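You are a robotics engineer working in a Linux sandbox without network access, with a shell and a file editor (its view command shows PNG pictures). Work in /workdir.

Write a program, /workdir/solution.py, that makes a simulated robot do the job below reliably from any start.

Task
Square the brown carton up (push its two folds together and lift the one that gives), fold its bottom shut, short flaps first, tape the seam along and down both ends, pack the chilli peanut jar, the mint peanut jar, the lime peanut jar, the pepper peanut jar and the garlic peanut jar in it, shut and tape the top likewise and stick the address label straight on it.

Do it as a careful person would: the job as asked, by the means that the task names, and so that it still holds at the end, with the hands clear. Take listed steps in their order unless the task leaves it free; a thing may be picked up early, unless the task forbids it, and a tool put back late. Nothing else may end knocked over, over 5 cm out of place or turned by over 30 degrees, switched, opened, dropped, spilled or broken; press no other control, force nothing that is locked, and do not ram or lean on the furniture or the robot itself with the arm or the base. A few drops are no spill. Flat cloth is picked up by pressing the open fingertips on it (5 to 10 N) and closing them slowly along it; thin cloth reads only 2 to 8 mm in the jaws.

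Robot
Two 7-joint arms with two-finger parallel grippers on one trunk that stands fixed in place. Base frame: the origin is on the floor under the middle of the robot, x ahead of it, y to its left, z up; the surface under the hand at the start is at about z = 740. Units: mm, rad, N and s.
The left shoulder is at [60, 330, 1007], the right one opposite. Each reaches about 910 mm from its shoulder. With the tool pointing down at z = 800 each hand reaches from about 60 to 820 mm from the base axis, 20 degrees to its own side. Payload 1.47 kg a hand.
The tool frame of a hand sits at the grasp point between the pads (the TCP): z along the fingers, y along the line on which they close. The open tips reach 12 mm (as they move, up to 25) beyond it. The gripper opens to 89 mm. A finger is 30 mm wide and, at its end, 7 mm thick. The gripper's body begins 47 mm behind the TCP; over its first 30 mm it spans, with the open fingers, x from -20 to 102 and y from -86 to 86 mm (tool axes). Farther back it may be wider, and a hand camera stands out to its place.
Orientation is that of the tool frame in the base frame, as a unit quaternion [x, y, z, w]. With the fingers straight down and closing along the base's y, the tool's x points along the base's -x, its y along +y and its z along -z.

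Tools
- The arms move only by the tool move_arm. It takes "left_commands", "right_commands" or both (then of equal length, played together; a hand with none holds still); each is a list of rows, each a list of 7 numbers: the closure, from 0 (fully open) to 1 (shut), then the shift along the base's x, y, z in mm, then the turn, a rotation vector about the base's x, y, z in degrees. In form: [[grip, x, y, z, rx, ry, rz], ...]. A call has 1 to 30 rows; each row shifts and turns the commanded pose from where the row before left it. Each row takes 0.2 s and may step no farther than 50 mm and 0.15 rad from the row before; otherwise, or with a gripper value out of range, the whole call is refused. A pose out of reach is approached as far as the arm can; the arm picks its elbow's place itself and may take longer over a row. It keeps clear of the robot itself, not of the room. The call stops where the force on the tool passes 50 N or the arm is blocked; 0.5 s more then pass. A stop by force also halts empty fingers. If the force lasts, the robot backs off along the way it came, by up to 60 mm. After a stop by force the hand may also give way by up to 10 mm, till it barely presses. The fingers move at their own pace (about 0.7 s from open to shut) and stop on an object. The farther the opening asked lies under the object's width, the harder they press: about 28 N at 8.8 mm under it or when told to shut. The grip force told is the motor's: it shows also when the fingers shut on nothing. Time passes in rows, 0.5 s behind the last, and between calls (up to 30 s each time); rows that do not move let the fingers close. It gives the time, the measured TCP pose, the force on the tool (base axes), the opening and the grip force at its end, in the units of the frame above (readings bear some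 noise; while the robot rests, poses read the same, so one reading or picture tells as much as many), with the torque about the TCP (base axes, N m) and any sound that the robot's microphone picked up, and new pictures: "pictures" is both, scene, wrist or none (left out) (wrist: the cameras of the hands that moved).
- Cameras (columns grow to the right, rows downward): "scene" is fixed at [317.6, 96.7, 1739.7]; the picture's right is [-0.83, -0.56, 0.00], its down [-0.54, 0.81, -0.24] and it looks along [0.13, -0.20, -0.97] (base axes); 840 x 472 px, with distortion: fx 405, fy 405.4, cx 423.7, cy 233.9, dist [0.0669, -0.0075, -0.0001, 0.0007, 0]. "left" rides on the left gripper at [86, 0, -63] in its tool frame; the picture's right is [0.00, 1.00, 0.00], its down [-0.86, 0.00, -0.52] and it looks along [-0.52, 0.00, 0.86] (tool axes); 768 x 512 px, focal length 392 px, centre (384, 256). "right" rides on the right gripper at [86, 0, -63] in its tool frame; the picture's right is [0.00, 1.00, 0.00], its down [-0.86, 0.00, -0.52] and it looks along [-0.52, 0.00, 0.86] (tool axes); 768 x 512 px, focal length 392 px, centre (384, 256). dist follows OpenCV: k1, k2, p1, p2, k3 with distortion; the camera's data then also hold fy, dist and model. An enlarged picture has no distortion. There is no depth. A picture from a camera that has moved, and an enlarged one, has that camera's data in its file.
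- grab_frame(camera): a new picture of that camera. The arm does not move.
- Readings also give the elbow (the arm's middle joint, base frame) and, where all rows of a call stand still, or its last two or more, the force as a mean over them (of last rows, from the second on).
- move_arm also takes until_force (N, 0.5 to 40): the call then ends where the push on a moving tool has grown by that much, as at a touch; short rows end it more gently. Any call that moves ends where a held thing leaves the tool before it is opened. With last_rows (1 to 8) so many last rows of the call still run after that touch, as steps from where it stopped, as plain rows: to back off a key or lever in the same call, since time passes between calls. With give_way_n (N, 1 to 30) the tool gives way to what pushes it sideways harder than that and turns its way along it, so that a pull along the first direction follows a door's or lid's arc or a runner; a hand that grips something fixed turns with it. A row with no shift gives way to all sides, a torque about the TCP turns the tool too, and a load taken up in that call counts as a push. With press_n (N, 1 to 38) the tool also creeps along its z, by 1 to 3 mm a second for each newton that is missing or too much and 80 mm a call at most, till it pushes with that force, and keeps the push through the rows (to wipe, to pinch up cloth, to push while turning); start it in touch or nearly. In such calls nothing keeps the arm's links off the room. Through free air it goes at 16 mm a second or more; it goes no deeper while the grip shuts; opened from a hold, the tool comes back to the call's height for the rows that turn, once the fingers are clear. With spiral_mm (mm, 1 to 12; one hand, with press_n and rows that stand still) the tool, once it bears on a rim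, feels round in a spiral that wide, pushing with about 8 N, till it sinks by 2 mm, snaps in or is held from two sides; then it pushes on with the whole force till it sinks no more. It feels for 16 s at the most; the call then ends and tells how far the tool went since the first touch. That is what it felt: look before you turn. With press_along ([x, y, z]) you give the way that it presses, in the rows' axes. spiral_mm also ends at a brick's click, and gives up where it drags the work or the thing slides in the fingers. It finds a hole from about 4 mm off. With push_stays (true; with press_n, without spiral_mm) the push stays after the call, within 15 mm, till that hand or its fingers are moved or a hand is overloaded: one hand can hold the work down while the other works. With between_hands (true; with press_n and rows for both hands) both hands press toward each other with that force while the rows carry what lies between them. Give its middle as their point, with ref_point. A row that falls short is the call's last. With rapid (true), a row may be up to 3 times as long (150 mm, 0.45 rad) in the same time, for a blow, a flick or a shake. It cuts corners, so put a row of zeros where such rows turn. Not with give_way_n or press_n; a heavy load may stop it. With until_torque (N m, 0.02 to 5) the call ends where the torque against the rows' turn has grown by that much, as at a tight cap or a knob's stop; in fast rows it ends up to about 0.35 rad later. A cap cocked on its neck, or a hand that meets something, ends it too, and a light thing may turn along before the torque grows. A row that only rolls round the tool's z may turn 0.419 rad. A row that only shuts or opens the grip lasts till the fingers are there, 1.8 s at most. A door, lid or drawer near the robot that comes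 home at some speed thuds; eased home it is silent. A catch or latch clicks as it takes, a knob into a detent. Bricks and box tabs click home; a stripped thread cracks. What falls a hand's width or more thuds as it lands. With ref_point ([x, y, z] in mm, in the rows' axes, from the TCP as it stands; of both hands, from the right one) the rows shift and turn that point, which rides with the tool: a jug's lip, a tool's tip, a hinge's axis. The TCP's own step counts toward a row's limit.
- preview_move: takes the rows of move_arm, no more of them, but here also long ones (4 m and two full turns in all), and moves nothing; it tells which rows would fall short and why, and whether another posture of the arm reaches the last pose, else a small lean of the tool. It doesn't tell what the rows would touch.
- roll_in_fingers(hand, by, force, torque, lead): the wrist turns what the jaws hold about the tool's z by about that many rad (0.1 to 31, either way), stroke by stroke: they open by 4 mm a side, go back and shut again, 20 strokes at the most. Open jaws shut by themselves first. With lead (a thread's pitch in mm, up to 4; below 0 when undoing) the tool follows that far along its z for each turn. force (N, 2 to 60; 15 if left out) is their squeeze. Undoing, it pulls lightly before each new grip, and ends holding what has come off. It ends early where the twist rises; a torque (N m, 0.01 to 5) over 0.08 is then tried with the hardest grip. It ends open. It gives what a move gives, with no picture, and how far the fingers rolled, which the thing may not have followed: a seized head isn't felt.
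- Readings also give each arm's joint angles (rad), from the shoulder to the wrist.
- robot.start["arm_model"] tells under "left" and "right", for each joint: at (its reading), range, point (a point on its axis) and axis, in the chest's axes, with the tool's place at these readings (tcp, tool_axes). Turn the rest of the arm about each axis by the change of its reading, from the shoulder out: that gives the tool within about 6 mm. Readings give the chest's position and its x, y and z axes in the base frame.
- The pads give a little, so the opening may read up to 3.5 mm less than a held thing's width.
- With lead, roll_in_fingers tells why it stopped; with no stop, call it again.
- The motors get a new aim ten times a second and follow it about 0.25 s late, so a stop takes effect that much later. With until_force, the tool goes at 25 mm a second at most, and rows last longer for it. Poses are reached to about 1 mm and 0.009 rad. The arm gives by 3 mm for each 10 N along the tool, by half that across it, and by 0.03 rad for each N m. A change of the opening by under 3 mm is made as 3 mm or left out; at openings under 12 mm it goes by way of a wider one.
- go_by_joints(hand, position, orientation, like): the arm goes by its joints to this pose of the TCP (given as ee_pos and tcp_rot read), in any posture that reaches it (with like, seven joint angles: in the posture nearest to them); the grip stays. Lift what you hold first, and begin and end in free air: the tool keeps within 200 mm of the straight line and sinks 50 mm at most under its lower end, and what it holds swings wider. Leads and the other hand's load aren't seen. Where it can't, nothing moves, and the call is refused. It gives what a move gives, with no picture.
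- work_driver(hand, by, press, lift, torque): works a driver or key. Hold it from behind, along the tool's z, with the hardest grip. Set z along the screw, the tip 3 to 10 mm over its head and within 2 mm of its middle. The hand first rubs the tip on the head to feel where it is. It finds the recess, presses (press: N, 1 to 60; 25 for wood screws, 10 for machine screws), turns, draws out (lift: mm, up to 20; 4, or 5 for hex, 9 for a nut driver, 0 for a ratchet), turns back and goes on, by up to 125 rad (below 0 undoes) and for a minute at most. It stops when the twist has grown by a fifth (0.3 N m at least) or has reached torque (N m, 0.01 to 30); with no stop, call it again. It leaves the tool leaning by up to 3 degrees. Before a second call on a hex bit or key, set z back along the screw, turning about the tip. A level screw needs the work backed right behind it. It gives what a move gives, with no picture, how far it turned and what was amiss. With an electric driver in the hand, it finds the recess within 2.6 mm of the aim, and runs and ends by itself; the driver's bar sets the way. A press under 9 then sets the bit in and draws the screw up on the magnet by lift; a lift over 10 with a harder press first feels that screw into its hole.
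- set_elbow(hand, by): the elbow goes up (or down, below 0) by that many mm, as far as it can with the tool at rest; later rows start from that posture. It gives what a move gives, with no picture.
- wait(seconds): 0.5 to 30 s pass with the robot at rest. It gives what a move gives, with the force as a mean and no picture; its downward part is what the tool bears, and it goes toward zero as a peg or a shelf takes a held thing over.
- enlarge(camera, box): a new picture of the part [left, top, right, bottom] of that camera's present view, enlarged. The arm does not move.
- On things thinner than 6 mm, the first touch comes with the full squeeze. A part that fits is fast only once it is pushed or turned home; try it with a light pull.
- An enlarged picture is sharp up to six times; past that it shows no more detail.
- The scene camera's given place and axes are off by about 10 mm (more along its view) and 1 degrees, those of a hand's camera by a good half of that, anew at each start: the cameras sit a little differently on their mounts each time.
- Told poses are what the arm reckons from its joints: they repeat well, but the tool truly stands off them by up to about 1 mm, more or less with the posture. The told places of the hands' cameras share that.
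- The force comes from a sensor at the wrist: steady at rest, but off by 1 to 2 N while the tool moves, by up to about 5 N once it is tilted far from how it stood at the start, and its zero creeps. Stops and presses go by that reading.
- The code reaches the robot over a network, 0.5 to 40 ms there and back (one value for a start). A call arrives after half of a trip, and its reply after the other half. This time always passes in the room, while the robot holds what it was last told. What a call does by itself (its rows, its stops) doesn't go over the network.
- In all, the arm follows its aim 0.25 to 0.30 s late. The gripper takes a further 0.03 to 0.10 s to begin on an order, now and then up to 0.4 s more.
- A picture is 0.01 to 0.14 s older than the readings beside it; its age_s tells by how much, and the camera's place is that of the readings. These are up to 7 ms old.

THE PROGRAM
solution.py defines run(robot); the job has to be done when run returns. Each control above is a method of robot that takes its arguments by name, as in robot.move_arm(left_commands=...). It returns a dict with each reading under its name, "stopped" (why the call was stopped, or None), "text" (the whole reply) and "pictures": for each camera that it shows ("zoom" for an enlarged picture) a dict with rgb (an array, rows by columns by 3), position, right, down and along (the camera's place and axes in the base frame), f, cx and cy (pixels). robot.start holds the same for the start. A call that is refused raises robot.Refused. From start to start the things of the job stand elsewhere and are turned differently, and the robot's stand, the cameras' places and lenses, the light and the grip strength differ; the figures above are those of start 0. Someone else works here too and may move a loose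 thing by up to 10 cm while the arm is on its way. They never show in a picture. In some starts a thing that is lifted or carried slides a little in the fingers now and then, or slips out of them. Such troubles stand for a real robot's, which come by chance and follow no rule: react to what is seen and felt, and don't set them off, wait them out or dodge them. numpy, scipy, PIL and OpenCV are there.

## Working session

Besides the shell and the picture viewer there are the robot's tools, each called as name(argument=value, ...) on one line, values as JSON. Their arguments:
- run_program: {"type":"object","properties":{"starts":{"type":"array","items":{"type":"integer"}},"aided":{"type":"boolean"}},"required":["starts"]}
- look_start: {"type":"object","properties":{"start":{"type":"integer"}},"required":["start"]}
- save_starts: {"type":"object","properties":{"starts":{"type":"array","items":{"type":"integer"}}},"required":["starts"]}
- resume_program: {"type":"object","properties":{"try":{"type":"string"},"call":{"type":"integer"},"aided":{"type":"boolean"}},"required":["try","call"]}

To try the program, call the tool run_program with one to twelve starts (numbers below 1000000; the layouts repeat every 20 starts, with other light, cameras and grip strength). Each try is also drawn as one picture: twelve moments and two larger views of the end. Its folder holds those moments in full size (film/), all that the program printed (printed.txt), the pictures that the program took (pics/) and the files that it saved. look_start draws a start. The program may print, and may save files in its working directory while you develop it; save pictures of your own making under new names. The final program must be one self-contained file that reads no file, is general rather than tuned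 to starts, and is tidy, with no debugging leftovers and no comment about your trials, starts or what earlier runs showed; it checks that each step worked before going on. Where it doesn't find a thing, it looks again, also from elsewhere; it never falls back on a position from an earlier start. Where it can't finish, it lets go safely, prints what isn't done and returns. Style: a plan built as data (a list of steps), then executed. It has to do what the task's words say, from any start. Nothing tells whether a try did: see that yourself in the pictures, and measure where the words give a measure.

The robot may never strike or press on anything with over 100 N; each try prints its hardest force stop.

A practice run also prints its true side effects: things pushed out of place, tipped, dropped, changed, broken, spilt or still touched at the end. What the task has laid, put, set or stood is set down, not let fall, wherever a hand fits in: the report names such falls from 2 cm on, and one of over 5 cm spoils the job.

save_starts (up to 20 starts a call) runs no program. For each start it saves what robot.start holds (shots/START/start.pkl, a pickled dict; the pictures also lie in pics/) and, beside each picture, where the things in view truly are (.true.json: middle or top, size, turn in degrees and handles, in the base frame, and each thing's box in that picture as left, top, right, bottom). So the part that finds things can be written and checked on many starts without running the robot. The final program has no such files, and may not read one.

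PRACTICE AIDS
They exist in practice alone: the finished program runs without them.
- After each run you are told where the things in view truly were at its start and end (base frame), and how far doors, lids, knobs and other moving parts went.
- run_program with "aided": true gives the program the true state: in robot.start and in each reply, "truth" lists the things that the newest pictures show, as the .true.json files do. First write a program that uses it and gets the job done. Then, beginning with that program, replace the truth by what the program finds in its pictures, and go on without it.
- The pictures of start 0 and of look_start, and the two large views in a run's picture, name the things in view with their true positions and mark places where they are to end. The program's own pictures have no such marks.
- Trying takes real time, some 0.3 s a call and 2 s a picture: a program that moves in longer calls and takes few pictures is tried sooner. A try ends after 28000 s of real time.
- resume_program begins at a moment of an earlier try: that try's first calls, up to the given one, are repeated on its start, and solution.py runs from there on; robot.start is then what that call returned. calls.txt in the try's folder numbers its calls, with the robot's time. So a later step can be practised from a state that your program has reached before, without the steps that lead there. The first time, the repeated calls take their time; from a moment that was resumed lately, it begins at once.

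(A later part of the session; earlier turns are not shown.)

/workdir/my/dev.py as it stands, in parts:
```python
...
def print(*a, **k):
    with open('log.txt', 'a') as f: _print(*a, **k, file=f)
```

```bash
cd /workdir && cat my/p2_c.py my/p2_d.py
```

```text
# ---------------------------------------------------------------- turning over, packing


def quarter_turn(job, middle, there, roll, extent, name):
    """Clasps the carton by its end walls, lifts it, rolls it by a quarter turn and sets it down."""
    arms, style = job.arms, Clasp(45, DOWN, AHEAD)
    shape = Shape('carton', [('brown', box(extent[0], (-LONG - 2, LONG + 2), V(0, extent[1]) + TABLE - middle.origin[2], 5))], 20)

    def above(frame):
        return both_clasp([(frame.shifted(0, 0, 130), roll + 10)], END_WALL + 40, style)

    for h, (pose,) in above(middle).items():
        arms.swing(h, pose, POSTURES[h + name])
    middle = job.close_in(shape, middle, above)
    arms.go(**both_clasp([(middle, roll)], END_WALL + 16, style), step=20)
    move_clasped(arms, middle, there, roll, 90, TABLE + 178, END_WALL, style)
    arms.go(**both_clasp([(there.shifted(0, 0, 40), roll + 80)], END_WALL + 22, style), step=20)
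    arms.go(**both_clasp([(there.at_height(TABLE + 230), roll + 70), (there.at_height(TABLE + 270), -30)], END_WALL + 40, style))


def turn_over(job):
    """Turns the carton onto its taped bottom, in two quarter turns about its long axis."""
    middle = Frame((*job.carton.origin[:2], TABLE + 130), job.carton.yaw + 90)
    lying = Frame((470, -218, TABLE + 97), 20)
    quarter_turn(job, middle, lying, -40, ((-SHORT - 2, SHORT + 2), 198), ' at end')
    quarter_turn(job, lying, lying.at_height(TABLE + 68), -55, ((-130, 68), 197), ' at lying end')
    job.carton = Frame((*lying.origin[:2], UPRIGHT), lying.yaw - 90)


JAR_GRIP, LYING_GRIP = 48.0, 33.0   # the height of the TCP on a standing and on a lying jar
JAR_OPEN, LYING_OPEN, JAR_LET_GO = 70.0, 63.0, 60.0
JAR_HELD = 49.3                     # fingers that shut no farther neither flick a jar that slips nor catch at its lid
FLOOR, OVER_FLAPS = TABLE + 8, UPRIGHT + FLAP + 35
# Each jar's place in the carton: u, v, where the hand's camera faces (all in the carton's axes) and the hand's lean.
SLOTS = {
    'chilli': (73, 3, 167, -18),
    'mint': (0, 3, 15, 12),
    'lime': (-62, 4, 0, -10),
    'pepper': (31, 60, -90, -18),
    'garlic': (31, -49, 90, -11),
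}
LAID, STOOD = Frame((600, 335, TABLE), 35), Frame((550, 300, TABLE), 8)   # where a fallen jar is laid and stood up


def at_jar(foot, facing, lean, opening=JAR_OPEN, height=JAR_GRIP):
    """The pose that has the fingers round a jar."""
    return Pose(V(*foot) + height * UP, rz(facing + 180) @ ry(lean) @ DOWN, opening)


def room_at(job, name, pose):
    """How far a hand at a jar keeps from the other jars, the carton, the label feeder and the wall, as far as that matters."""
    points = hand_outline(pose)
    blocks = (job.carton, (LONG + 4, SHORT + 4, FLAP + 6)), (job.label.shifted(15, 0, -40), (75, 80, 42))
    gaps = [(np.abs(frame.local(points)) - size).max(1).min() - 5 for frame, size in blocks]
    return min(*gaps, *gaps_to_jars(job, points, name), SIDE_WALL - 10 - points[:, 1].max(), 14)


def clear_for_packing(job):
    job.arms.shift('right', V(0, -120, 30))


def swing_over(arms, pose):
    """Takes the left hand over a pose, high enough to carry a jar over the flaps; near the wall the elbow is drawn in."""
    x, y, _ = pose.p
    if x < TABLE_EDGE or y > SIDE_WALL - 120:
        raise Failed('the hand has no room over the jar')
    facing = np.degrees(np.arctan2(pose.R[1, 0], pose.R[0, 0]))
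    posture = POSTURES['over jars'] + V(0, 0, np.interp(y, (200, 320), (0, -0.5)), 0, 0, 0, np.radians(wrap(facing - bearing('left', pose.p))))
    arms.rise('left', OVER_FLAPS + JAR_GRIP)
    arms.swing('left', pose._replace(p=V(x, y, OVER_FLAPS + JAR_GRIP)), posture)


def grip_jar(arms, name, pose):
    """Brings the open fingers down to the pose, feeling their way, shuts them on a jar and lifts it a little."""
    if arms.move('left', pose.shifted(60 * UP), pose, step=5, rest=1, until_force=5):
        arms.shift('left', 60 * UP, step=15)
        raise Missed('something is in the way of the fingers')
    arms.grasp('left', name + ' jar', 2 * JAR_RADIUS, JAR_HELD)
    width = arms.opening('left')
    arms.shift('left', 20 * UP, step=8)
    show(arms, 'lifted %.1f' % arms.reply['left_finger_force'] if not DRY else '', ['left'])
    if arms.opening('left') < width - 1.2:
        set_jar_down(arms, pose)
        raise Missed('the %s jar has slid to the fingertips' % name)


def set_jar_down(arms, pose):
    """Lowers the jar until it touches, at about the pose given, and lets go of it."""
    arms.move('left', pose.opened(JAR_HELD).shifted(30 * UP), step=15, rest=1)
    arms.tare('left')
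    if not arms.move('left', pose.opened(JAR_HELD).shifted(-10 * UP), step=3, until_force=3) and not DRY:
        arms.check_hold('left')
    show(arms, 'touch', ['left'])
    arms.release('left', JAR_LET_GO)
    arms.move('left', pose.opened(JAR_LET_GO).shifted(60 * UP), step=10)


def fallen(name):
    """A jar on its side, with x toward its bottom: its lid, and the whole of it."""
    colour = 'dark' if name == 'pepper' else LIDS[name].colour
    lid = V(*[(x, LID_RADIUS * sin(a), JAR_RADIUS + LID_RADIUS * cos(a)) for x in (-38, -23) for a in range(-60, 61, 15)])
    body = drum(0, 0, JAR_RADIUS - 1, (-36, 36)) @ ry(90).T + JAR_RADIUS * UP
    return Shape('fallen %s jar' % name, [(colour, lid), ('mottled ' + colour, body)], 12, -0.05)


def stand_jar_up(job, name, jar):
    """Lays a fallen jar where there is room, takes it anew with a slanting hand and stands it up."""
    arms, shape, grip = job.arms, fallen(name), None

    def on_side(jar, height, offset, lean):
        facing = bearing('left', jar.origin) + np.clip(wrap(jar.yaw - bearing('left', jar.origin)), -165, 160)
        return at_jar(jar.point(offset, 0, 0), facing, lean, LYING_OPEN, height)

    def merit(pose):
        wrist = pose.p - WRIST * pose.R[:, 2] - SHOULDERS['left']
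        return min(room_at(job, name, pose), np.linalg.norm(wrist) - 280, 690 - np.linalg.norm(wrist + 240 * UP), 5)

    def above(jar):
        nonlocal grip
        grips = product((LYING_GRIP, LYING_GRIP + 8), (0, 18, -8), (0, 15, -15, 30, 45))
        grip = max(grips, key=lambda grip: merit(on_side(jar, *grip)))
        print('   grip', grip, merit(on_side(jar, *grip)))  #dev
        swing_over(arms, on_side(jar, *grip))
        return dict(left=[on_side(jar, *grip).shifted(100 * UP)])

    jar = job.close_in(shape, jar, above, reach=36, swing=40)
    grip_jar(arms, name, on_side(jar, *grip))
    swing_over(arms, on_side(LAID, *grip))
    set_jar_down(arms, on_side(LAID, *grip))
    jar = job.close_in(shape, LAID, lambda jar: dict(left=[on_side(jar, 130, 0, 20)]), reach=60, swing=40)
    arms.move('left', on_side(jar, 120, -3, 55), turn=5)
    grip_jar(arms, name, on_side(jar, LYING_GRIP, -3, 55))
    arms.move('left', *[at_jar(STOOD.origin, STOOD.yaw, lean, JAR_HELD, 100) for lean in (10, -35)], step=15, turn=5)
    set_jar_down(arms, at_jar(STOOD.origin, STOOD.yaw, -35, height=JAR_HEIGHT / 2 + 3))
    arms.move('left', at_jar(STOOD.origin, STOOD.yaw, -10, height=170))
    return STOOD


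def search_jar(job, name):
    """Looks over the board and the table for a jar that has fallen, and returns where it stands or has been stood up."""
    sights = []
    for y in (120, 350):
        swing_over(job.arms, at_jar((490, y - 60, TABLE), 90, 20))
        sights.append((job.look('left'), Frame((490, y, 0), 0)))

    def best(shape, heights, swing):
        found = [shape.locate(views, middle.at_height(z), 180, swing) for views, middle in sights for z in heights]
        seen, fit = max(found, key=lambda pair: pair[1])
        return seen if fit > shape.least_fit else None

    if seen := best(LIDS[name], (TABLE, BOARD), 0):
        return seen
    if seen := best(fallen(name), [(TABLE + BOARD) / 2], 180):
        return stand_jar_up(job, name, seen)
    raise Failed('the %s jar is not to be found' % name)


def take_jar(job, name):
    """Takes a jar from above, with the lean that it needs in the carton."""
    arms, (_, _, turn, lean), facing = job.arms, SLOTS[name], None

    def merit(jar, facing):
        return room_at(job, name, at_jar(jar.origin, facing, lean)) - 0.02 * abs(facing - job.carton.yaw - turn)

    def above(jar):
        nonlocal facing
        facing = max(bearing('left', jar.origin) + np.arange(-165, 136, 15), key=lambda facing: merit(jar, facing))
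        print('   facing', name, round(facing), round(room_at(job, name, at_jar(jar.origin, facing, lean, JAR_OPEN)), 1))  #dev
        swing_over(arms, at_jar(jar.origin, facing, lean))
        return dict(left=[at_jar(jar.origin + 90 * UP, facing, lean)])

    for _ in range(5):
        try:
            job.jars[name] = job.close_in(LIDS[name], job.jars[name], above, swing=0)
        except Unseen:
            job.jars[name] = search_jar(job, name)
            continue
        if not jars_moved(job):
            return grip_jar(arms, name, at_jar(job.jars[name].origin, facing, lean))
    raise Failed('the %s jar cannot be taken' % name)


def pack_jar(job, name):
    """Stands a jar at its place in the carton, and looks that it stands there."""
    arms, (u, v, turn, lean) = job.arms, SLOTS[name]
    take_jar(job, name)
    swing_over(arms, at_jar(job.carton.point(u, v, 0), job.carton.yaw + turn, lean))
    seen, fit = standing(job.carton, FLAP).locate(job.look('left'), job.carton, 110, 20)
    if fit > 0.7 and np.linalg.norm(seen.origin - job.carton.origin) > 12:
        job.carton = seen
    slot = job.carton.at_height(FLOOR).shifted(u, v, 0)
    down, over = [at_jar(slot.at_height(z).origin, slot.yaw + turn, lean, JAR_HELD) for z in (FLOOR, OVER_FLAPS)]
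    with suppress(Missed):    # a jar that slips out here may still stand at its place
        arms.move('left', over, step=15)
        set_jar_down(arms, down)
    arms.move('left', over.opened(JAR_LET_GO), step=25, rest=1)
    job.find(LIDS[name], slot, 'left', reach=24, swing=0)
    del job.jars[name]
# ---------------------------------------------------------------- the label
# The label's own axes, from its middle: x along it, away from the end that overhangs the feeder.

PANEL, PINCH = 38.0, 20.0     # the label bends in thirds; the fingertips end this far from the first bend
LEVEL = V((0, 0, 1), (1, 0, 0), (0, 1, 0))    # fingers along x, closing vertically, camera toward +y
ON_FEEDER, HANGING = (20, 0, 0), (20, 35, 40)     # how steeply the thirds slope down, from the fingers on
LAYING = [HANGING, (23, 28, 24), (26, 18, 9), (30, 6, 0)]
LABEL_PLACE = V(0, -45, LID + 2)     # on the near long flap, in the carton's axes


def bent(slopes):
    """Points along the label from the fingertips to its far end, which stays where it is when the label lies flat."""
    steps = [length * V(cos(a), 0, -sin(a)) for length, a in zip((PINCH, PANEL, PANEL), slopes)]
    return V(1.5 * PANEL, 0, 0) - np.cumsum([V(0, 0, 0)] + steps[::-1], 0)[::-1]


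def holding_label(frame, slopes, skew, shift=(0, 0, 0), opening=0):
    return frame.hand(bent(slopes)[0] + shift, ry(slopes[0]) @ rz(skew) @ LEVEL, opening)


def find_long_edges(view, carton):
    """The shut carton's frame, set midway between the long edges of its top."""
    logs = cv2.GaussianBlur(view.logs, (0, 0), 1)
    steps = np.minimum(np.linalg.norm(cv2.Sobel(logs, -1, 1, 0) + 1j * cv2.Sobel(logs, -1, 0, 1), axis=2), 1.5)
    (left, a), (right, b) = [view.trace(steps, carton.shifted(0, s * (SHORT + 2), LID), 9) for s in (1, -1)]
    print('   edges', carton.local(left.origin), left.yaw, carton.local(right.origin), right.yaw, round(a, 2), round(b, 2))  #dev
    return left.toward(right, 0.5).at_height(carton.origin[2])


def best_skew(label, carton):
    """The least turn of the hand against the label that keeps the wrist clear of the carton."""
    def room(skew):
        pose = holding_label(label, ON_FEEDER, skew)
        axis = carton.local(pose.p - np.outer(range(50, 280, 10), pose.R[:, 2]))
        return np.linalg.norm(np.maximum(np.abs(axis[:, :2]) - (LONG, SHORT), 0), axis=1).min()

    return max(range(0, -41, -4), key=lambda skew: min(room(skew), 65))


def take_label(job):
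    """Pinches the label's free end and peels it off the feeder, while the right camera watches."""
    arms = job.arms

    def ready(label):
        job.skew = best_skew(label, job.carton)
        return dict(left=[holding_label(label, ON_FEEDER, job.skew, (-35, 0, 80), 36)],
                    right=[eye_on(label.origin, 270, 70, 48)])

    poses = ready(job.label)
    arms.rise('left', TABLE + 260)
    arms.swing('left', poses['left'][0].shifted(90 * UP), POSTURES['with label'])
    arms.swing('right', poses['right'][0], POSTURES['at feeder'])
    label = job.label = job.close_in(LABEL, job.label, ready, eyes=['right'])
    print('skew', job.skew)  #dev
    arms.move('left', *[holding_label(label, ON_FEEDER, job.skew, shift, 36) for shift in ((-40, 0, 30), (-35, 0, 0))], step=15)
    arms.move('left', holding_label(label, ON_FEEDER, job.skew, (-2, 0, 0), 36), step=8, rest=1)
    arms.set_jaws('left', 0)
    arms.holds['left'] = LABEL.name
    arms.move('left', holding_label(label, (20, 20, 20), job.skew, (0, 0, 12)), step=5)
    arms.move('left', holding_label(label, (20, 20, 20), job.skew, (-10, 0, 90)), step=20, rest=1)
    show(arms, 'label up', ['left'])  #dev
    if LABEL.locate(job.look('right'), label, 12, 0)[1] > LABEL.least_fit and not DRY:
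        arms.holds['left'] = None
        raise Missed('the label is still on the feeder')


def stick_label(job):
    """Lays the label down from its far end, holds that with the right hand and draws the left hand out."""
    arms = job.arms
    arms.move('right', arms.aim['right'].shifted(V(-30, -80, 40)))
    arms.swing('right', eye_on(job.carton.point(0, -20, 0), 280, job.carton.yaw + 180, 32), POSTURES['over label'])
    job.carton = job.find(standing(job.carton, LID), job.carton, 'right')
    job.carton = find_long_edges(*job.look('right'), job.carton)
    place = aim = job.carton.shifted(*LABEL_PLACE)

    hover = 14 * UP
    hanging = Shape(LABEL.name, [('white', np.vstack([bent(HANGING) + hover + (0, y, 0) for y in (-46, 46)]))], 8)
    arms.go(left=[holding_label(aim, HANGING, job.skew, 45 * UP)],
            right=[eye_on(place.point(-10, 0, 40), 240, place.yaw + 180, 42)], step=25, turn=5)
    for _ in range(3):
        arms.move('left', holding_label(aim, HANGING, job.skew, hover), step=15, rest=2)
        seen = job.find(hanging, place, 'right', reach=24, swing=20)
        snap(job, 'hanging', place)  #dev
        off, turn = place.local(seen.origin), seen.yaw - place.yaw
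        if abs(off[1]) < 2.5 and abs(turn) < 1:
            break
        aim = Frame(place.origin + rz(-turn) @ (aim.origin - seen.origin), aim.yaw - turn)
    arms.move('left', *[holding_label(aim, slopes, job.skew) for slopes in LAYING], step=4, turn=2, rest=1)

    arms.move('right', place.hand((55, 0, 90), AHEAD), place.hand((PANEL, 0, 12), AHEAD), step=20)
    arms.bear_down('right', 20, 7)
    arms.holds['left'] = None
    arms.move('left', holding_label(aim, LAYING[-1], job.skew, (0, 0, 3), 14))
    arms.move('left', holding_label(aim, LAYING[-1], job.skew, (-35, 0, 3), 14), step=4)
    arms.move('left', holding_label(aim, LAYING[-1], job.skew, (-70, 0, 45)), step=20)
    job.label = place


def rub_label(job):
    """Rubs the whole label down from its far end on, while the left hand holds the carton, and checks how it lies."""
    arms, place = job.arms, job.label
    arms.move('left', *[job.carton.hand((-88, 62, z), ry(40) @ LEVEL) for z in (60, 25)], step=25, turn=5)
    arms.bear_down('left', 25, 12)
    arms.press('right', -UP, 7)
    depth = place.local(arms.aim['right'].p)[2] - tips(0)
    lanes = [(x, side * 38 * (-1) ** k, depth) for k, x in enumerate((42, 21, 0, -21, -42)) for side in (1, -1)]
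    for ends in zip(lanes[::2], lanes[1::2]):
        arms.move('right', *[place.hand(p, AHEAD) for p in ends], step=8, rest=1)
        show(arms, 'rubbed', K=place)  #dev
    arms.go(**{h: [arms.aim[h].shifted(25 * UP)] for h in HANDS}, step=15)
    arms.go(left=[arms.aim['left'].shifted(job.carton.R @ V(-40, 60, 90))],
            right=[eye_on(place.origin, 260, place.yaw + 180, 30)], rest=1)
    seen = job.find(LABEL, place, 'right', reach=24, swing=20)
    snap(job, 'stuck', place)  #dev
    if abs(seen.yaw - place.yaw) > 4 or np.linalg.norm(seen.origin - place.origin) > 15:
        raise Failed('the label does not lie straight at its place')
```

```bash
cd /workdir && ls runs/084_start19 | head -30; for d in runs/084_*; do echo $d $(grep -hE "packed, taped|Stopped|Not done" $d/printed.txt $d/log.txt | sort -u); done
```

```text
calls.txt
film
film.png
job_102.txt
job_156.txt
job_164.txt
job_200.txt
job_213.txt
job_214.txt
job_250.txt
job_269.txt
job_288.txt
job_308.txt
job_327.txt
job_340.txt
job_355.txt
job_365.txt
job_401.txt
job_409.txt
job_421.txt
job_438.txt
job_454.txt
job_46.txt
job_64.txt
job_7.txt
job_77.txt
job_92.txt
log.txt
pics
printed.txt
runs/084_start19 The carton is packed, taped and labelled.
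runs/084_start21 The carton is packed, taped and labelled.
runs/084_start23 The carton is packed, taped and labelled.
runs/084_start25 The carton is packed, taped and labelled.
runs/084_start31 The carton is packed, taped and labelled.
runs/084_start33 The carton is packed, taped and labelled.
runs/084_start40 The carton is packed, taped and labelled.
runs/084_start44 The carton is packed, taped and labelled.
runs/084_start47 The carton is packed, taped and labelled.
runs/084_start49 The carton is packed, taped and labelled.
```

View /workdir/runs/084_start25/film.png

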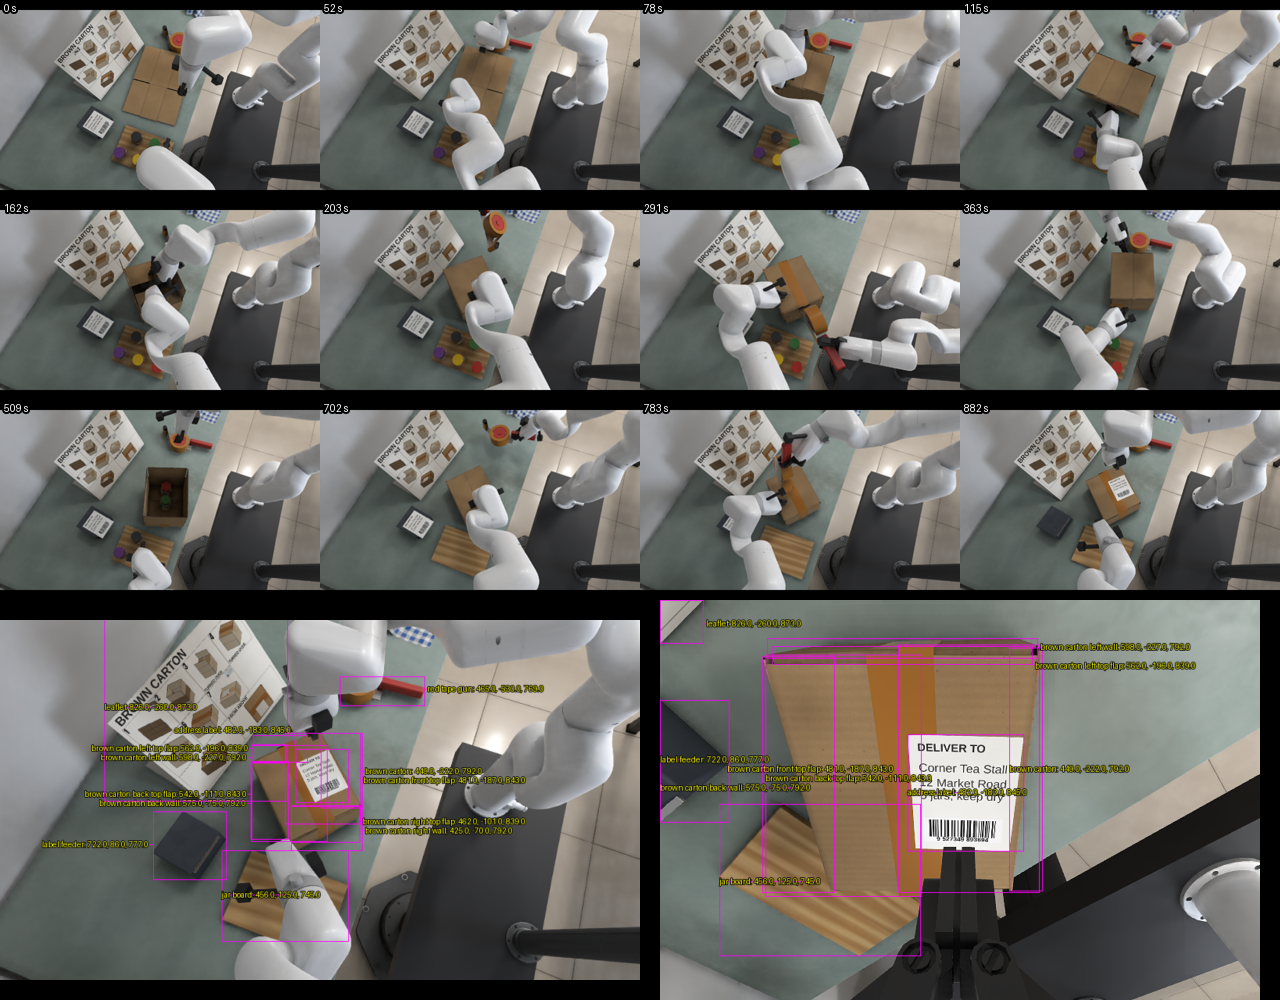

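```bash
cd /workdir && cat my/dev2.py my/true_see.py | head -120; for d in runs/0[6-8]*_start*; do grep -H -E "held thing left|slipped out|slid to" $d/log.txt 2>/dev/null | sed 's/runs\///; s/\/log.txt//' ; done | head -70
```

```text
import json, time as _time
np.set_printoptions(precision=1, suppress=True, linewidth=200)
KNOWN = ('time:', 'left_', 'right_', 'chest', 'left joints allow', 'right joints allow')
class Log:
    def __init__(s, robot):
        s._r = robot; s.n = 0; s.start = robot.start; s.Refused = robot.Refused; s.truth = {}
        s._take(robot.start)
        if 'arm_model' not in s.start: s.start = dict(s.start, arm_model=ARM_MODEL)
    def _take(s, r):
        s.seen = []
        for t in r.get('truth', []) or []:
            s.truth[t['name']] = t; s.seen.append(t['name'])
    def __getattr__(s, name):
        f = getattr(s._r, name)
        def call(**kw):
            r = f(**kw); s.n += 1; s._take(r)
            with open('states.jsonl', 'a') as fh: fh.write(json.dumps({'n': s.n, 'call': name, **{k: v for k, v in r.items() if k not in ('pictures', 'text')}}) + '\n')
            extra = [l for l in r['text'].split('\n') if l and not l.startswith(KNOWN) and 'so far' not in l]
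            if extra and name not in ('enlarge','grab_frame'): print(f'   [{s.n} {name}]', ' | '.join(extra).replace('; the commanded pose is now the measured one','').replace('the force on the tool changed by as much as was asked','touch').split('; the commanded')[0][:300])
            return r
        return call
    def carton(s):
        T = s.truth; c = T.get('brown carton') if 'brown carton' in s.seen else None
        o = f"   [{s.n}] carton {c['centre']} yaw {c['yaw']} tilt {c['tilt']} " if c else f'   [{s.n}] '
        c = T.get('brown carton inside') if 'brown carton inside' in s.seen else None
        if c: o += f"in {c['top']} "
        for n in sorted(s.seen, key=lambda n: n.split()[::-1]):
            t = T[n]
            if 'now' in t:
                w = n.split()[2:]
                o += ' ' + w[0][0].upper() + {'wall': 'w', 'top': 't', 'bottom': 'b'}[w[1]] + f"={t['now']:.0f}"
        print(o.replace('.0',''))
_print = print
def print(*a, **k):
    with open('log.txt', 'a') as f: _print(*a, **k, file=f)
DRY = 'DRY' in globals()
def show(arms, tag='', hs=HANDS, K=None):
    R = np.eye(3) if K is None else K.R
    print(f'[{arms.robot.n}]', tag, *[f"{h[0]} p{arms.place(h) if K is None else K.local(arms.place(h))} F{arms.force(h)@R} w{arms.opening(h)}" for h in hs])
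def peek(arms, cam='scene'):
    arms.robot.grab_frame(camera=cam); arms.robot.carton()
def joints(arms):
    print('   q', *[np.round(arms.reply[h + '_joint angles'], 2).tolist() for h in HANDS])
ARM_MODEL = {'left': {'at': [0.4105, -0.53023, 0.03246, 2.07851, 0.01588, 1.59296, -2.70317], 'range': [[-3.05433, 3.05433], [-2.02458, 2.05949], [-3.05433, 3.05433], [-0.05236, 3.15905], [-3.05433, 3.05433], [-1.65806, 3.10669], [-3.05433, 3.05433]], 'point': [[60.0, 330.0, 0.0], [60.0, 330.0, 0.0], [-75.9, 389.1, 252.8], [-35.0, 369.5, 279.3], [272.8, 223.6, 364.4], [272.8, 223.6, 364.4], [341.6, 191.3, 267.4]], 'axis': [[0.0, 0.0, -1.0], [0.3991, 0.9169, 0.0], [0.4637, -0.2018, -0.8627], [0.4246, 0.9052, 0.0164], [-0.905, 0.4249, -0.0223], [0.425, 0.9052, 0.0007], [-0.0004, -0.0005, 1.0]], 'slides': [False, False, False, False, False, False, False], 'tcp': [341.7, 191.4, 117.6], 'tool_axes': [[-1.0, 0.0004, -0.0004], [0.0004, 1.0, 0.0005], [0.0004, 0.0005, -1.0]]}, 'right': {'at': [0.78959, -0.27681, -0.13142, 2.03802, -0.03613, 1.37864, -2.47139], 'range': [[-3.05433, 3.05433], [-2.02458, 2.05949], [-3.05433, 3.05433], [-0.05236, 3.15905], [-3.05433, 3.05433], [-1.65806, 3.10669], [-3.05433, 3.05433]], 'point': [[60.0, -330.0, 0.0], [60.0, -330.0, 0.0], [3.6, -386.9, 281.8], [43.7, -356.2, 296.1], [320.6, -140.4, 306.6], [320.6, -140.4, 306.6], [380.1, -93.2, 209.6]], 'axis': [[0.0, 0.0, 1.0], [-0.7101, 0.7041, 0.0], [-0.1925, -0.1941, 0.9619], [-0.6151, 0.7876, 0.0358], [0.7693, 0.6096, -0.1912], [-0.621, 0.7838, 0.0004], [-0.0004, 0.0002, -1.0]], 'slides': [False, False, False, False, False, False, False], 'tcp': [380.1, -93.2, 59.8], 'tool_axes': [[-1.0, 0.0003, 0.0004], [0.0003, 1.0, 0.0002], [-0.0004, 0.0002, -1.0]]}}
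def snap(job, tag, K):
    if DRY: return
    job.robot.grab_frame(camera='right'); show(job.arms, tag, K=K); t = job.robot.truth['address label']; print('    ', K.local(t['centre']), round(t['yaw'] - K.yaw + 90, 1), {k: v for k, v in t.items() if k not in ('name','centre','size','yaw','box')})
import pickle
_Job = Job; _loc = {Shape: Shape.locate, Disc: Disc.locate}
LOG = None
def true_frame(name, guess):
    T = LOG.truth
    if DRY and not T:
        for c in ('scene', 'left', 'right'): T.update({t['name']: t for t in json.load(open(f'/workdir/shots/{TRY if TRY.isdigit() else TRY.split("start")[1]}/pics/000_{c}.true.json'))['things']})
    z = guess.origin[2]
    if name == 'flat carton': t = T['brown carton']; return Frame((*t['centre'][:2], z), t['yaw'] + 90)
    if name == 'tape gun':
        if DRY and 'red tape gun' not in T: import os; g = eval(os.environ.get('GUN', '411,-552,0')); return Frame((*g[:2], 769), g[2])
        t = T['red tape gun']; return Frame(t['handles'][0], t['yaw'])
    if name == 'address label': t = T[name]; return Frame((*t['centre'][:2], z), guess.yaw + wrap(t['yaw'] + 90 - guess.yaw, 180))
    if name.startswith('fallen'): t = T[name[7:].replace('jar', 'peanut jar')]; print('      truly', {k: v for k, v in t.items() if k not in ('name', 'size', 'box')}); return Frame((*t['centre'][:2], z), guess.yaw)
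    if name.endswith('jar'): t = T[name.replace('jar', 'peanut jar')]; return Frame(V(*t['centre']) - (0, 0, 38), guess.yaw)
    if name == 'carton' and not DRY:
        a, b = T['brown carton'], T['brown carton back wall']
        return Frame((*(V(*a['centre']) + b['centre'])[:2] / 2, z), guess.yaw + wrap(a['yaw'] - guess.yaw, 90))
def locate(shape, views, guess, reach, swing):
    try: true = true_frame(shape.name, guess)
    except KeyError: true = None
    if DRY: return (true if true and LOG.n < 9 else guess), 1
    t = _time.time(); frame, fit = _loc[type(shape)](shape, views, guess, reach, swing)
    print(f'[{LOG.n}] see {shape.name} {frame.origin} {frame.yaw:.1f} fit {fit:.2f} moved {np.linalg.norm(frame.origin - guess.origin):.0f}',
          f'err {true.local(frame.origin)} {frame.yaw - true.yaw:.1f}' if true else '', f'{_time.time() - t:.1f}s')
    pickle.dump(dict(views=[(cv2.imencode('.png', v.rgb)[1], v.f, v.middle, v.place, v.axes) for v in views], casts=[np.log(cv2.GaussianBlur(v.rgb.astype(np.float32), (0, 0), 0.8) + 6)[0, 0] - v.logs[0, 0] for v in views], shape=tuple(shape), guess=(guess.origin, guess.yaw), reach=reach, swing=swing,
                     found=(frame.origin, frame.yaw), true=true and (true.origin, true.yaw)), open(f'see_{LOG.n:03d}_{shape.name.split()[0]}.pkl', 'wb'))
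    return frame, fit
Shape.locate = Disc.locate = locate
if DRY:
    calibrate = lambda *a: np.zeros(6)
    colour_cast = lambda *a: np.zeros(3)
    find_seam = find_long_edges = lambda view, carton: carton
    class View:
        def __init__(s, *a): s.place = V(0, 0, 2000)
class Job(_Job):
    def __init__(s, robot, state=None):
        global LOG
        LOG = Log(robot); _Job.__init__(s, LOG); s.casts = {h: np.zeros(3) for h in HANDS}
        for h in HANDS:
            if s.arms.aim[h].opening < 30: s.arms.aim[h] = s.arms.aim[h].opened(0)
        if state:
            F = lambda v: Frame(v[1], v[2]) if isinstance(v, tuple) and v[0] == 'F' else {k: F(x) for k, x in v.items()} if isinstance(v, dict) else V(*v) if isinstance(v, list) else v
            for k, v in state.items():
                if k == 'aim': s.arms.aim = {h: Pose(V(*p), np.array(R), o) for h, (p, R, o) in v.items()}
                elif k in ('zero', 'holds'): setattr(s.arms, k, F(v))
                else: setattr(s, k, F(v))
def dump(job):
    F = lambda v: ('F', v.origin.tolist(), float(v.yaw)) if isinstance(v, Frame) else {k: F(x) for k, x in v.items()} if isinstance(v, dict) else v.tolist() if isinstance(v, (np.ndarray, np.floating)) else v
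    d = {k: F(v) for k, v in vars(job).items() if k not in ('robot', 'arms')}
    d.update(zero=F(job.arms.zero), holds=job.arms.holds, aim={h: (p.p.tolist(), p.R.tolist(), float(p.opening)) for h, p in job.arms.aim.items()})
    open(f'job_{LOG.n}.txt', 'w').write(repr(d))
def attempt(job, *steps):
    try:
        for f in steps:
            f, *a = f if isinstance(f, tuple) else (f,)
            f(job, *a); print('==', f.__name__, job.robot.n, 't', round(job.arms.reply['time'])); joints(job.arms); dump(job)
    except (Failed, job.robot.Refused) as e:
        print('FAILED', e); show(job.arms); joints(job.arms); peek(job.arms)
def camera_at(target, distance, yaw, pitch, opening=0):
    R = rz(yaw) @ ry(31.15 - pitch) @ DOWN
    return Pose(V(*target) - R @ V(-0.517, 0, 0.856) * distance - R @ V(86, 0, -63), R, opening)
_perform = perform
def perform(job, step):
    try: _perform(job, step)
    except Exception as e:
        print('FAILED', step.goal, '|', e); show(job.arms); joints(job.arms)
        if not DRY:
            for c in ('left', 'right', 'scene'): job.robot.grab_frame(camera=c)
            job.robot.carton()
        raise
    print('==', PLAN.index(step), step.goal, job.robot.n, 't', round(job.arms.reply['time']), *[np.round(job.arms.reply[h + '_joint angles'], 2).tolist() for h in HANDS]); dump(job)
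def resume(robot, state, first, last=99):
061_start16:   [37 move_arm] heard: thud | stopped in row 9 (left hand): the held thing left the tool
071_start33:   [221 go_by_joints] heard: thud | stopped (left hand): the held thing left the tool
071_start33:Trying again: the mint jar has slipped out of the fingers.
071_start33:   [260 move_arm] heard: thud | stopped in row 7 (left hand): the held thing left the tool
071_start33:Trying again: the lime jar has slipped out of the fingers.
072_start41:   [243 move_arm] heard: thud | stopped in row 4 (left hand): the held thing left the tool
072_start46:   [247 move_arm] heard: thud | stopped in row 6 (left hand): the held thing left the tool
072_start46:Trying again: the mint jar has slipped out of the fingers.
073_start16:   [263 move_arm] heard: thud | stopped in row 7 (left hand): the held thing left the tool
073_start16:Trying again: the pepper jar has slipped out of the fingers.
073_start42:   [255 move_arm] heard: thud | stopped in row 7 (left hand): the held thing left the tool
073_start42:Trying again: the pepper jar has slipped out of the fingers.
074_start45:   [31 move_arm] heard: thud | stopped in row 11 (left hand): the held thing left the tool
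075_start45:   [33 go_by_joints] heard: thud | stopped (left hand): the held thing left the tool
076_start45:   [39 move_arm] heard: thud | stopped in row 13 (left hand): the held thing left the tool
076_start45:Trying again: the chilli jar has slipped out of the fingers.
076_start45:   [391 move_arm] stopped in row 4 (left hand): the held thing left the tool
078_start42:   [61 move_arm] stopped in row 3 (left hand): the held thing left the tool
078_start42:Trying again: the pepper jar has slipped out of the fingers.
079_start23:   [98 move_arm] heard: thud | stopped in row 22 (right hand): the held thing left the tool
079_start23:Trying again: the tape gun has slipped out of the fingers.
079_start25:   [206 move_arm] heard: thud | stopped in row 7 (left hand): the held thing left the tool
079_start25:Trying again: the chilli jar has slipped out of the fingers.
079_start25:   [391 move_arm] heard: thud | stopped in row 24 (right hand): the held thing left the tool
079_start25:FAILED put the tape gun back | the tape gun has slipped out of the fingers
079_start25:Stopped: the tape gun has slipped out of the fingers.
079_start28:   [97 move_arm] stopped in row 8 (right hand): the held thing left the tool
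079_start28:Trying again: the tape gun has slipped out of the fingers.
079_start28:   [109 move_arm] stopped in row 5 (right hand): the held thing left the tool
079_start28:Trying again: the tape gun has slipped out of the fingers.
079_start29:   [221 move_arm] heard: thud | stopped in row 7 (left hand): the held thing left the tool
079_start29:Trying again: the mint jar has slipped out of the fingers.
079_start41:   [286 go_by_joints] heard: thud | stopped (left hand): the held thing left the tool
079_start41:Trying again: the garlic jar has slipped out of the fingers.
084_start19:   [230 move_arm] heard: thud | stopped in row 6 (left hand): the held thing left the tool
084_start19:Trying again: the chilli jar has slipped out of the fingers.
084_start25:   [226 move_arm] stopped in row 5 (left hand): the held thing left the tool
084_start25:Trying again: the chilli jar has slipped out of the fingers.
084_start25:   [289 move_arm] heard: thud | stopped in row 7 (left hand): the held thing left the tool
084_start25:Trying again: the lime jar has slipped out of the fingers.
```

```bash
cd /workdir && grep -n -B6 -A6 "243 move_arm" runs/072_start41/log.txt | cut -c1-220; echo; grep -n -B3 -A12 "286 go_by" runs/079_start41/log.txt | cut -c1-200; echo; for d in runs/084_*; do grep -E "seam " $d/log.txt | tr '\n' ' '; echo; done; ls -d runs/07[0-9]_start* | wc -l
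```

```text
110-[234] see mint jar [ 435.9 -143.1  748. ] 0.0 fit 0.81 moved 6 err [ 2.9 -4.1  3. ] 0.0 0.0s
111-== 12 pack the mint peanut jar 234 t 443 [0.5, 0.27, 0.45, 1.64, -0.12, 1.05, -0.03] [-0.13, -0.31, 0.0, 2.19, 0.07, 1.14, -0.5]
112-   facing lime -72.3502738276264 -180 11.8
113-[238] see lime jar [477. 175. 750.] 0.0 fit 0.82 moved 2 err [-1.  0.  0.] 0.0 0.0s
114-Trying again: the lime jar is not between the fingers.
115-   facing lime -72.3502738276264 -180 11.8
116:   [243 move_arm] heard: thud | stopped in row 4 (left hand): the held thing left the tool
117-[248] see lime jar [449. 257. 750.] 0.0 fit 0.04 moved 87 err [-43. -21.  22.] 0.0 0.0s
118-[250] see lime jar [464. 277. 750.] 0.0 fit 0.08 moved 103 err [-28.  -1.  22.] 0.0 0.0s
119-[252] see lime jar [454. 283. 750.] 0.0 fit 0.13 moved 110 err [-38.   5.  22.] 0.0 0.0s
120-[254] see lime jar [482. 283. 750.] 0.0 fit 0.10 moved 108 err [-10.   5.  22.] 0.0 0.0s
121-FAILED pack the lime peanut jar | the lime jar is not to be seen
122-[254]  l p[ 527.1  175.9 1008.2] F[ 0.  -0.6  0.1] w70.7 r p[ 474.1 -370.7 1037.7] F[ 0.6 -0.1  0.1] w55.9

158-[280] see garlic jar [570. 161. 750.] 0.0 fit 0.82 moved 2 err [1. 0. 0.] 0.0 0.0s
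159-[281] see garlic jar [570. 161. 750.] 0.0 fit 0.82 moved 0 err [1. 0. 0.] 0.0 0.0s
160-[284] lifted 18.3 l p[570.1 160.8 818.7] F[ 0.4  0.1 -1.4] w52.0
161:   [286 go_by_joints] heard: thud | stopped (left hand): the held thing left the tool
162-Trying again: the garlic jar has slipped out of the fingers.
163-   facing garlic 12 11.9
164-[290] see garlic jar [571. 161. 750.] 0.0 fit 0.82 moved 1 err [ 2. -1.  0.] 0.0 0.0s
165-[291] see garlic jar [571. 161. 750.] 0.0 fit 0.82 moved 0 err [ 2. -1.  0.] 0.0 0.0s
166-[294] lifted 18.5 l p[571.7 161.7 818.3] F[ 0.1  0.2 -0.7] w52.0
167-[297] see carton [ 429.2 -140.4  838. ] -70.5 fit 0.85 moved 1 err [-1.   0.6  0. ] 1.5 0.2s
168-   [301 move_arm] stopped in row 13 (left hand): touch
169-[301] touch l p[ 391.6 -183.5  795.4] F[ 0.1 -0.5  1.1] w52.0
170-[305] see garlic jar [ 391.4 -183.8  748. ] -72.9 fit 0.82 moved 1 err [0.2 1.4 1. ] 0.0 0.0s
171-== 15 pack the garlic peanut jar 305 t 553 [0.68, 0.59, 0.4, 1.13, -0.03, 1.52, 1.32] [-0.13, -0.31, 0.0, 2.18, 0.07, 1.14, -0.5]
172-[311] see carton [ 428.1 -139.3  838. ] -73.0 fit 0.61 moved 0 err [-2.4 -0.2  0. ] -1.0 0.4s
173-[313] pinched l p[-117.3    2.3   76.3] F[-0.2  1.5 -0.3] w3.6 r p[116.6  -0.9  75.8] F[ 0.6 -1.7  0.2] w3.6

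   seam [-0.  -2.5  3.5] -1.75 0.333    seam [0.  0.5 3.5] 0.5 0.347 
   seam [-0.  -4.   3.5] -6.0 0.339    seam [-0.   2.   3.5] 0.75 0.374 
   seam [-0.  -0.5  3.5] -1.75 0.34    seam [-0.   1.5  3.5] 0.25 0.359 
   seam [-0.  -3.   3.5] -1.75 0.364    seam [0.  1.5 3.5] 0.25 0.367 
   seam [ 0.  -0.5  3.5] -2.5 0.347    seam [-0.   1.5  3.5] 0.5 0.375 
   seam [ 0.  -6.   3.5] 1.5 0.363    seam [0.  2.  3.5] 1.25 0.359 
   seam [0.  0.  3.5] -3.0 0.336    seam [0.  0.  3.5] 1.25 0.361 
   seam [-0.  -1.5  3.5] -3.75 0.335    seam [-0.   2.   3.5] 0.75 0.355 
   seam [ 0.  -1.   3.5] -3.75 0.362    seam [0.  2.  3.5] 1.0 0.375 
   seam [ 0.  -2.   3.5] -3.25 0.358    seam [-0.   1.   3.5] 0.0 0.364 
48
```

```bash
cd /workdir && cat > /tmp/creep.py <<'E'
import json,glob,re,numpy as np
for d in sorted(glob.glob('runs/084_*')):
    log=open(d+'/log.txt').read()
    S=[json.loads(l) for l in open(d+'/states.jsonl')]
    for k in (4,17):
        n=int(re.search(r'== %d .*? (\d+) t '%k,log).group(1))
        out=[]
        for s in S[n-2:n+14]:
            out.append((s['n'],s['call'][:4],np.round(s['left_ee_pos'],1).tolist(),s.get('left_mean force',s['left_contact_force'])[2]) if 'left_ee_pos' in s else (s['n'],s['call']))
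        print(d[-7:],k,out[1],out[9],out[-2])
E
python3 /tmp/creep.py | cut -c1-230
```

```text
start19 4 (92, 'move', [456.5, -106.4, 962.2], 15.8) (100, 'move', [456.6, -106.5, 962.2], 15.5) (105, 'grab_frame')
start19 17 (355, 'move', [464.8, -101.1, 867.9], 16.7) (363, 'move', [464.9, -101.2, 867.9], 16.7) (368, 'move', [465.0, -101.4, 867.9], 19.7)
start21 4 (92, 'move', [459.6, -101.7, 962.4], 14.9) (100, 'move', [459.7, -101.8, 962.4], 15.9) (105, 'move', [459.2, -102.2, 962.4], 20.1)
start21 17 (319, 'move', [455.7, -100.3, 868.2], 17.9) (327, 'move', [455.8, -100.5, 868.2], 17.8) (332, 'move', [456.0, -100.6, 868.2], 19.1)
start23 4 (91, 'move', [457.9, -102.2, 962.4], 16.0) (99, 'move', [458.2, -102.5, 962.2], 16.0) (104, 'move', [458.3, -102.6, 962.1], 19.2)
start23 17 (319, 'move', [460.4, -104.3, 868.3], 17.6) (327, 'move', [460.5, -104.4, 868.3], 17.5) (332, 'move', [460.6, -104.5, 868.2], 19.0)
start25 4 (92, 'move', [459.1, -103.6, 962.7], 15.7) (100, 'move', [459.1, -103.7, 962.7], 16.2) (105, 'move', [459.0, -104.0, 962.6], 20.1)
start25 17 (374, 'move', [460.9, -102.1, 868.5], 16.6) (382, 'move', [461.0, -102.2, 868.4], 17.0) (387, 'move', [461.0, -102.4, 868.4], 19.3)
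start31 4 (92, 'move', [458.5, -103.3, 962.5], 15.0) (100, 'move', [458.8, -103.6, 962.3], 15.0) (105, 'move', [458.6, -103.9, 962.2], 18.7)
start31 17 (323, 'move', [464.1, -102.0, 868.4], 17.2) (331, 'move', [464.2, -102.1, 868.4], 17.2) (336, 'move', [464.3, -102.2, 868.4], 20.1)
start33 4 (94, 'move', [448.9, -109.2, 962.3], 18.3) (102, 'move', [448.9, -109.4, 962.3], 17.4) (107, 'move', [449.0, -109.5, 962.3], 20.1)
start33 17 (328, 'move', [459.0, -99.2, 868.0], 18.8) (336, 'move', [459.1, -99.4, 868.0], 18.3) (341, 'move', [459.2, -99.5, 867.9], 19.8)
start40 4 (96, 'move', [456.2, -104.6, 961.7], 16.1) (104, 'move', [456.4, -104.8, 961.7], 15.4) (109, 'grab_frame')
start40 17 (326, 'move', [458.7, -97.2, 867.1], 17.9) (334, 'move', [458.8, -97.4, 867.1], 17.8) (339, 'grab_frame')
start44 4 (92, 'move', [458.7, -102.7, 962.0], 15.9) (100, 'move', [458.6, -103.0, 962.0], 15.2) (105, 'move', [458.7, -103.1, 961.7], 19.4)
start44 17 (317, 'move', [463.6, -101.0, 867.8], 16.1) (325, 'move', [463.8, -101.1, 867.8], 17.4) (330, 'move', [463.8, -101.2, 867.7], 21.2)
start47 4 (94, 'move', [458.7, -102.6, 962.5], 14.9) (102, 'move', [458.7, -102.8, 962.5], 15.1) (107, 'move', [458.8, -102.9, 962.4], 18.4)
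start47 17 (339, 'move', [463.0, -103.2, 868.4], 15.6) (347, 'move', [463.1, -103.2, 868.4], 15.6) (352, 'move', [463.2, -103.3, 868.3], 19.4)
start49 4 (92, 'move', [454.7, -106.9, 962.4], 16.2) (100, 'move', [454.9, -107.1, 962.4], 15.2) (105, 'move', [455.0, -107.4, 962.3], 19.7)
start49 17 (323, 'move', [459.4, -102.8, 868.5], 16.7) (331, 'move', [459.6, -102.9, 868.5], 16.3) (336, 'move', [459.8, -103.2, 868.4], 19.0)
```

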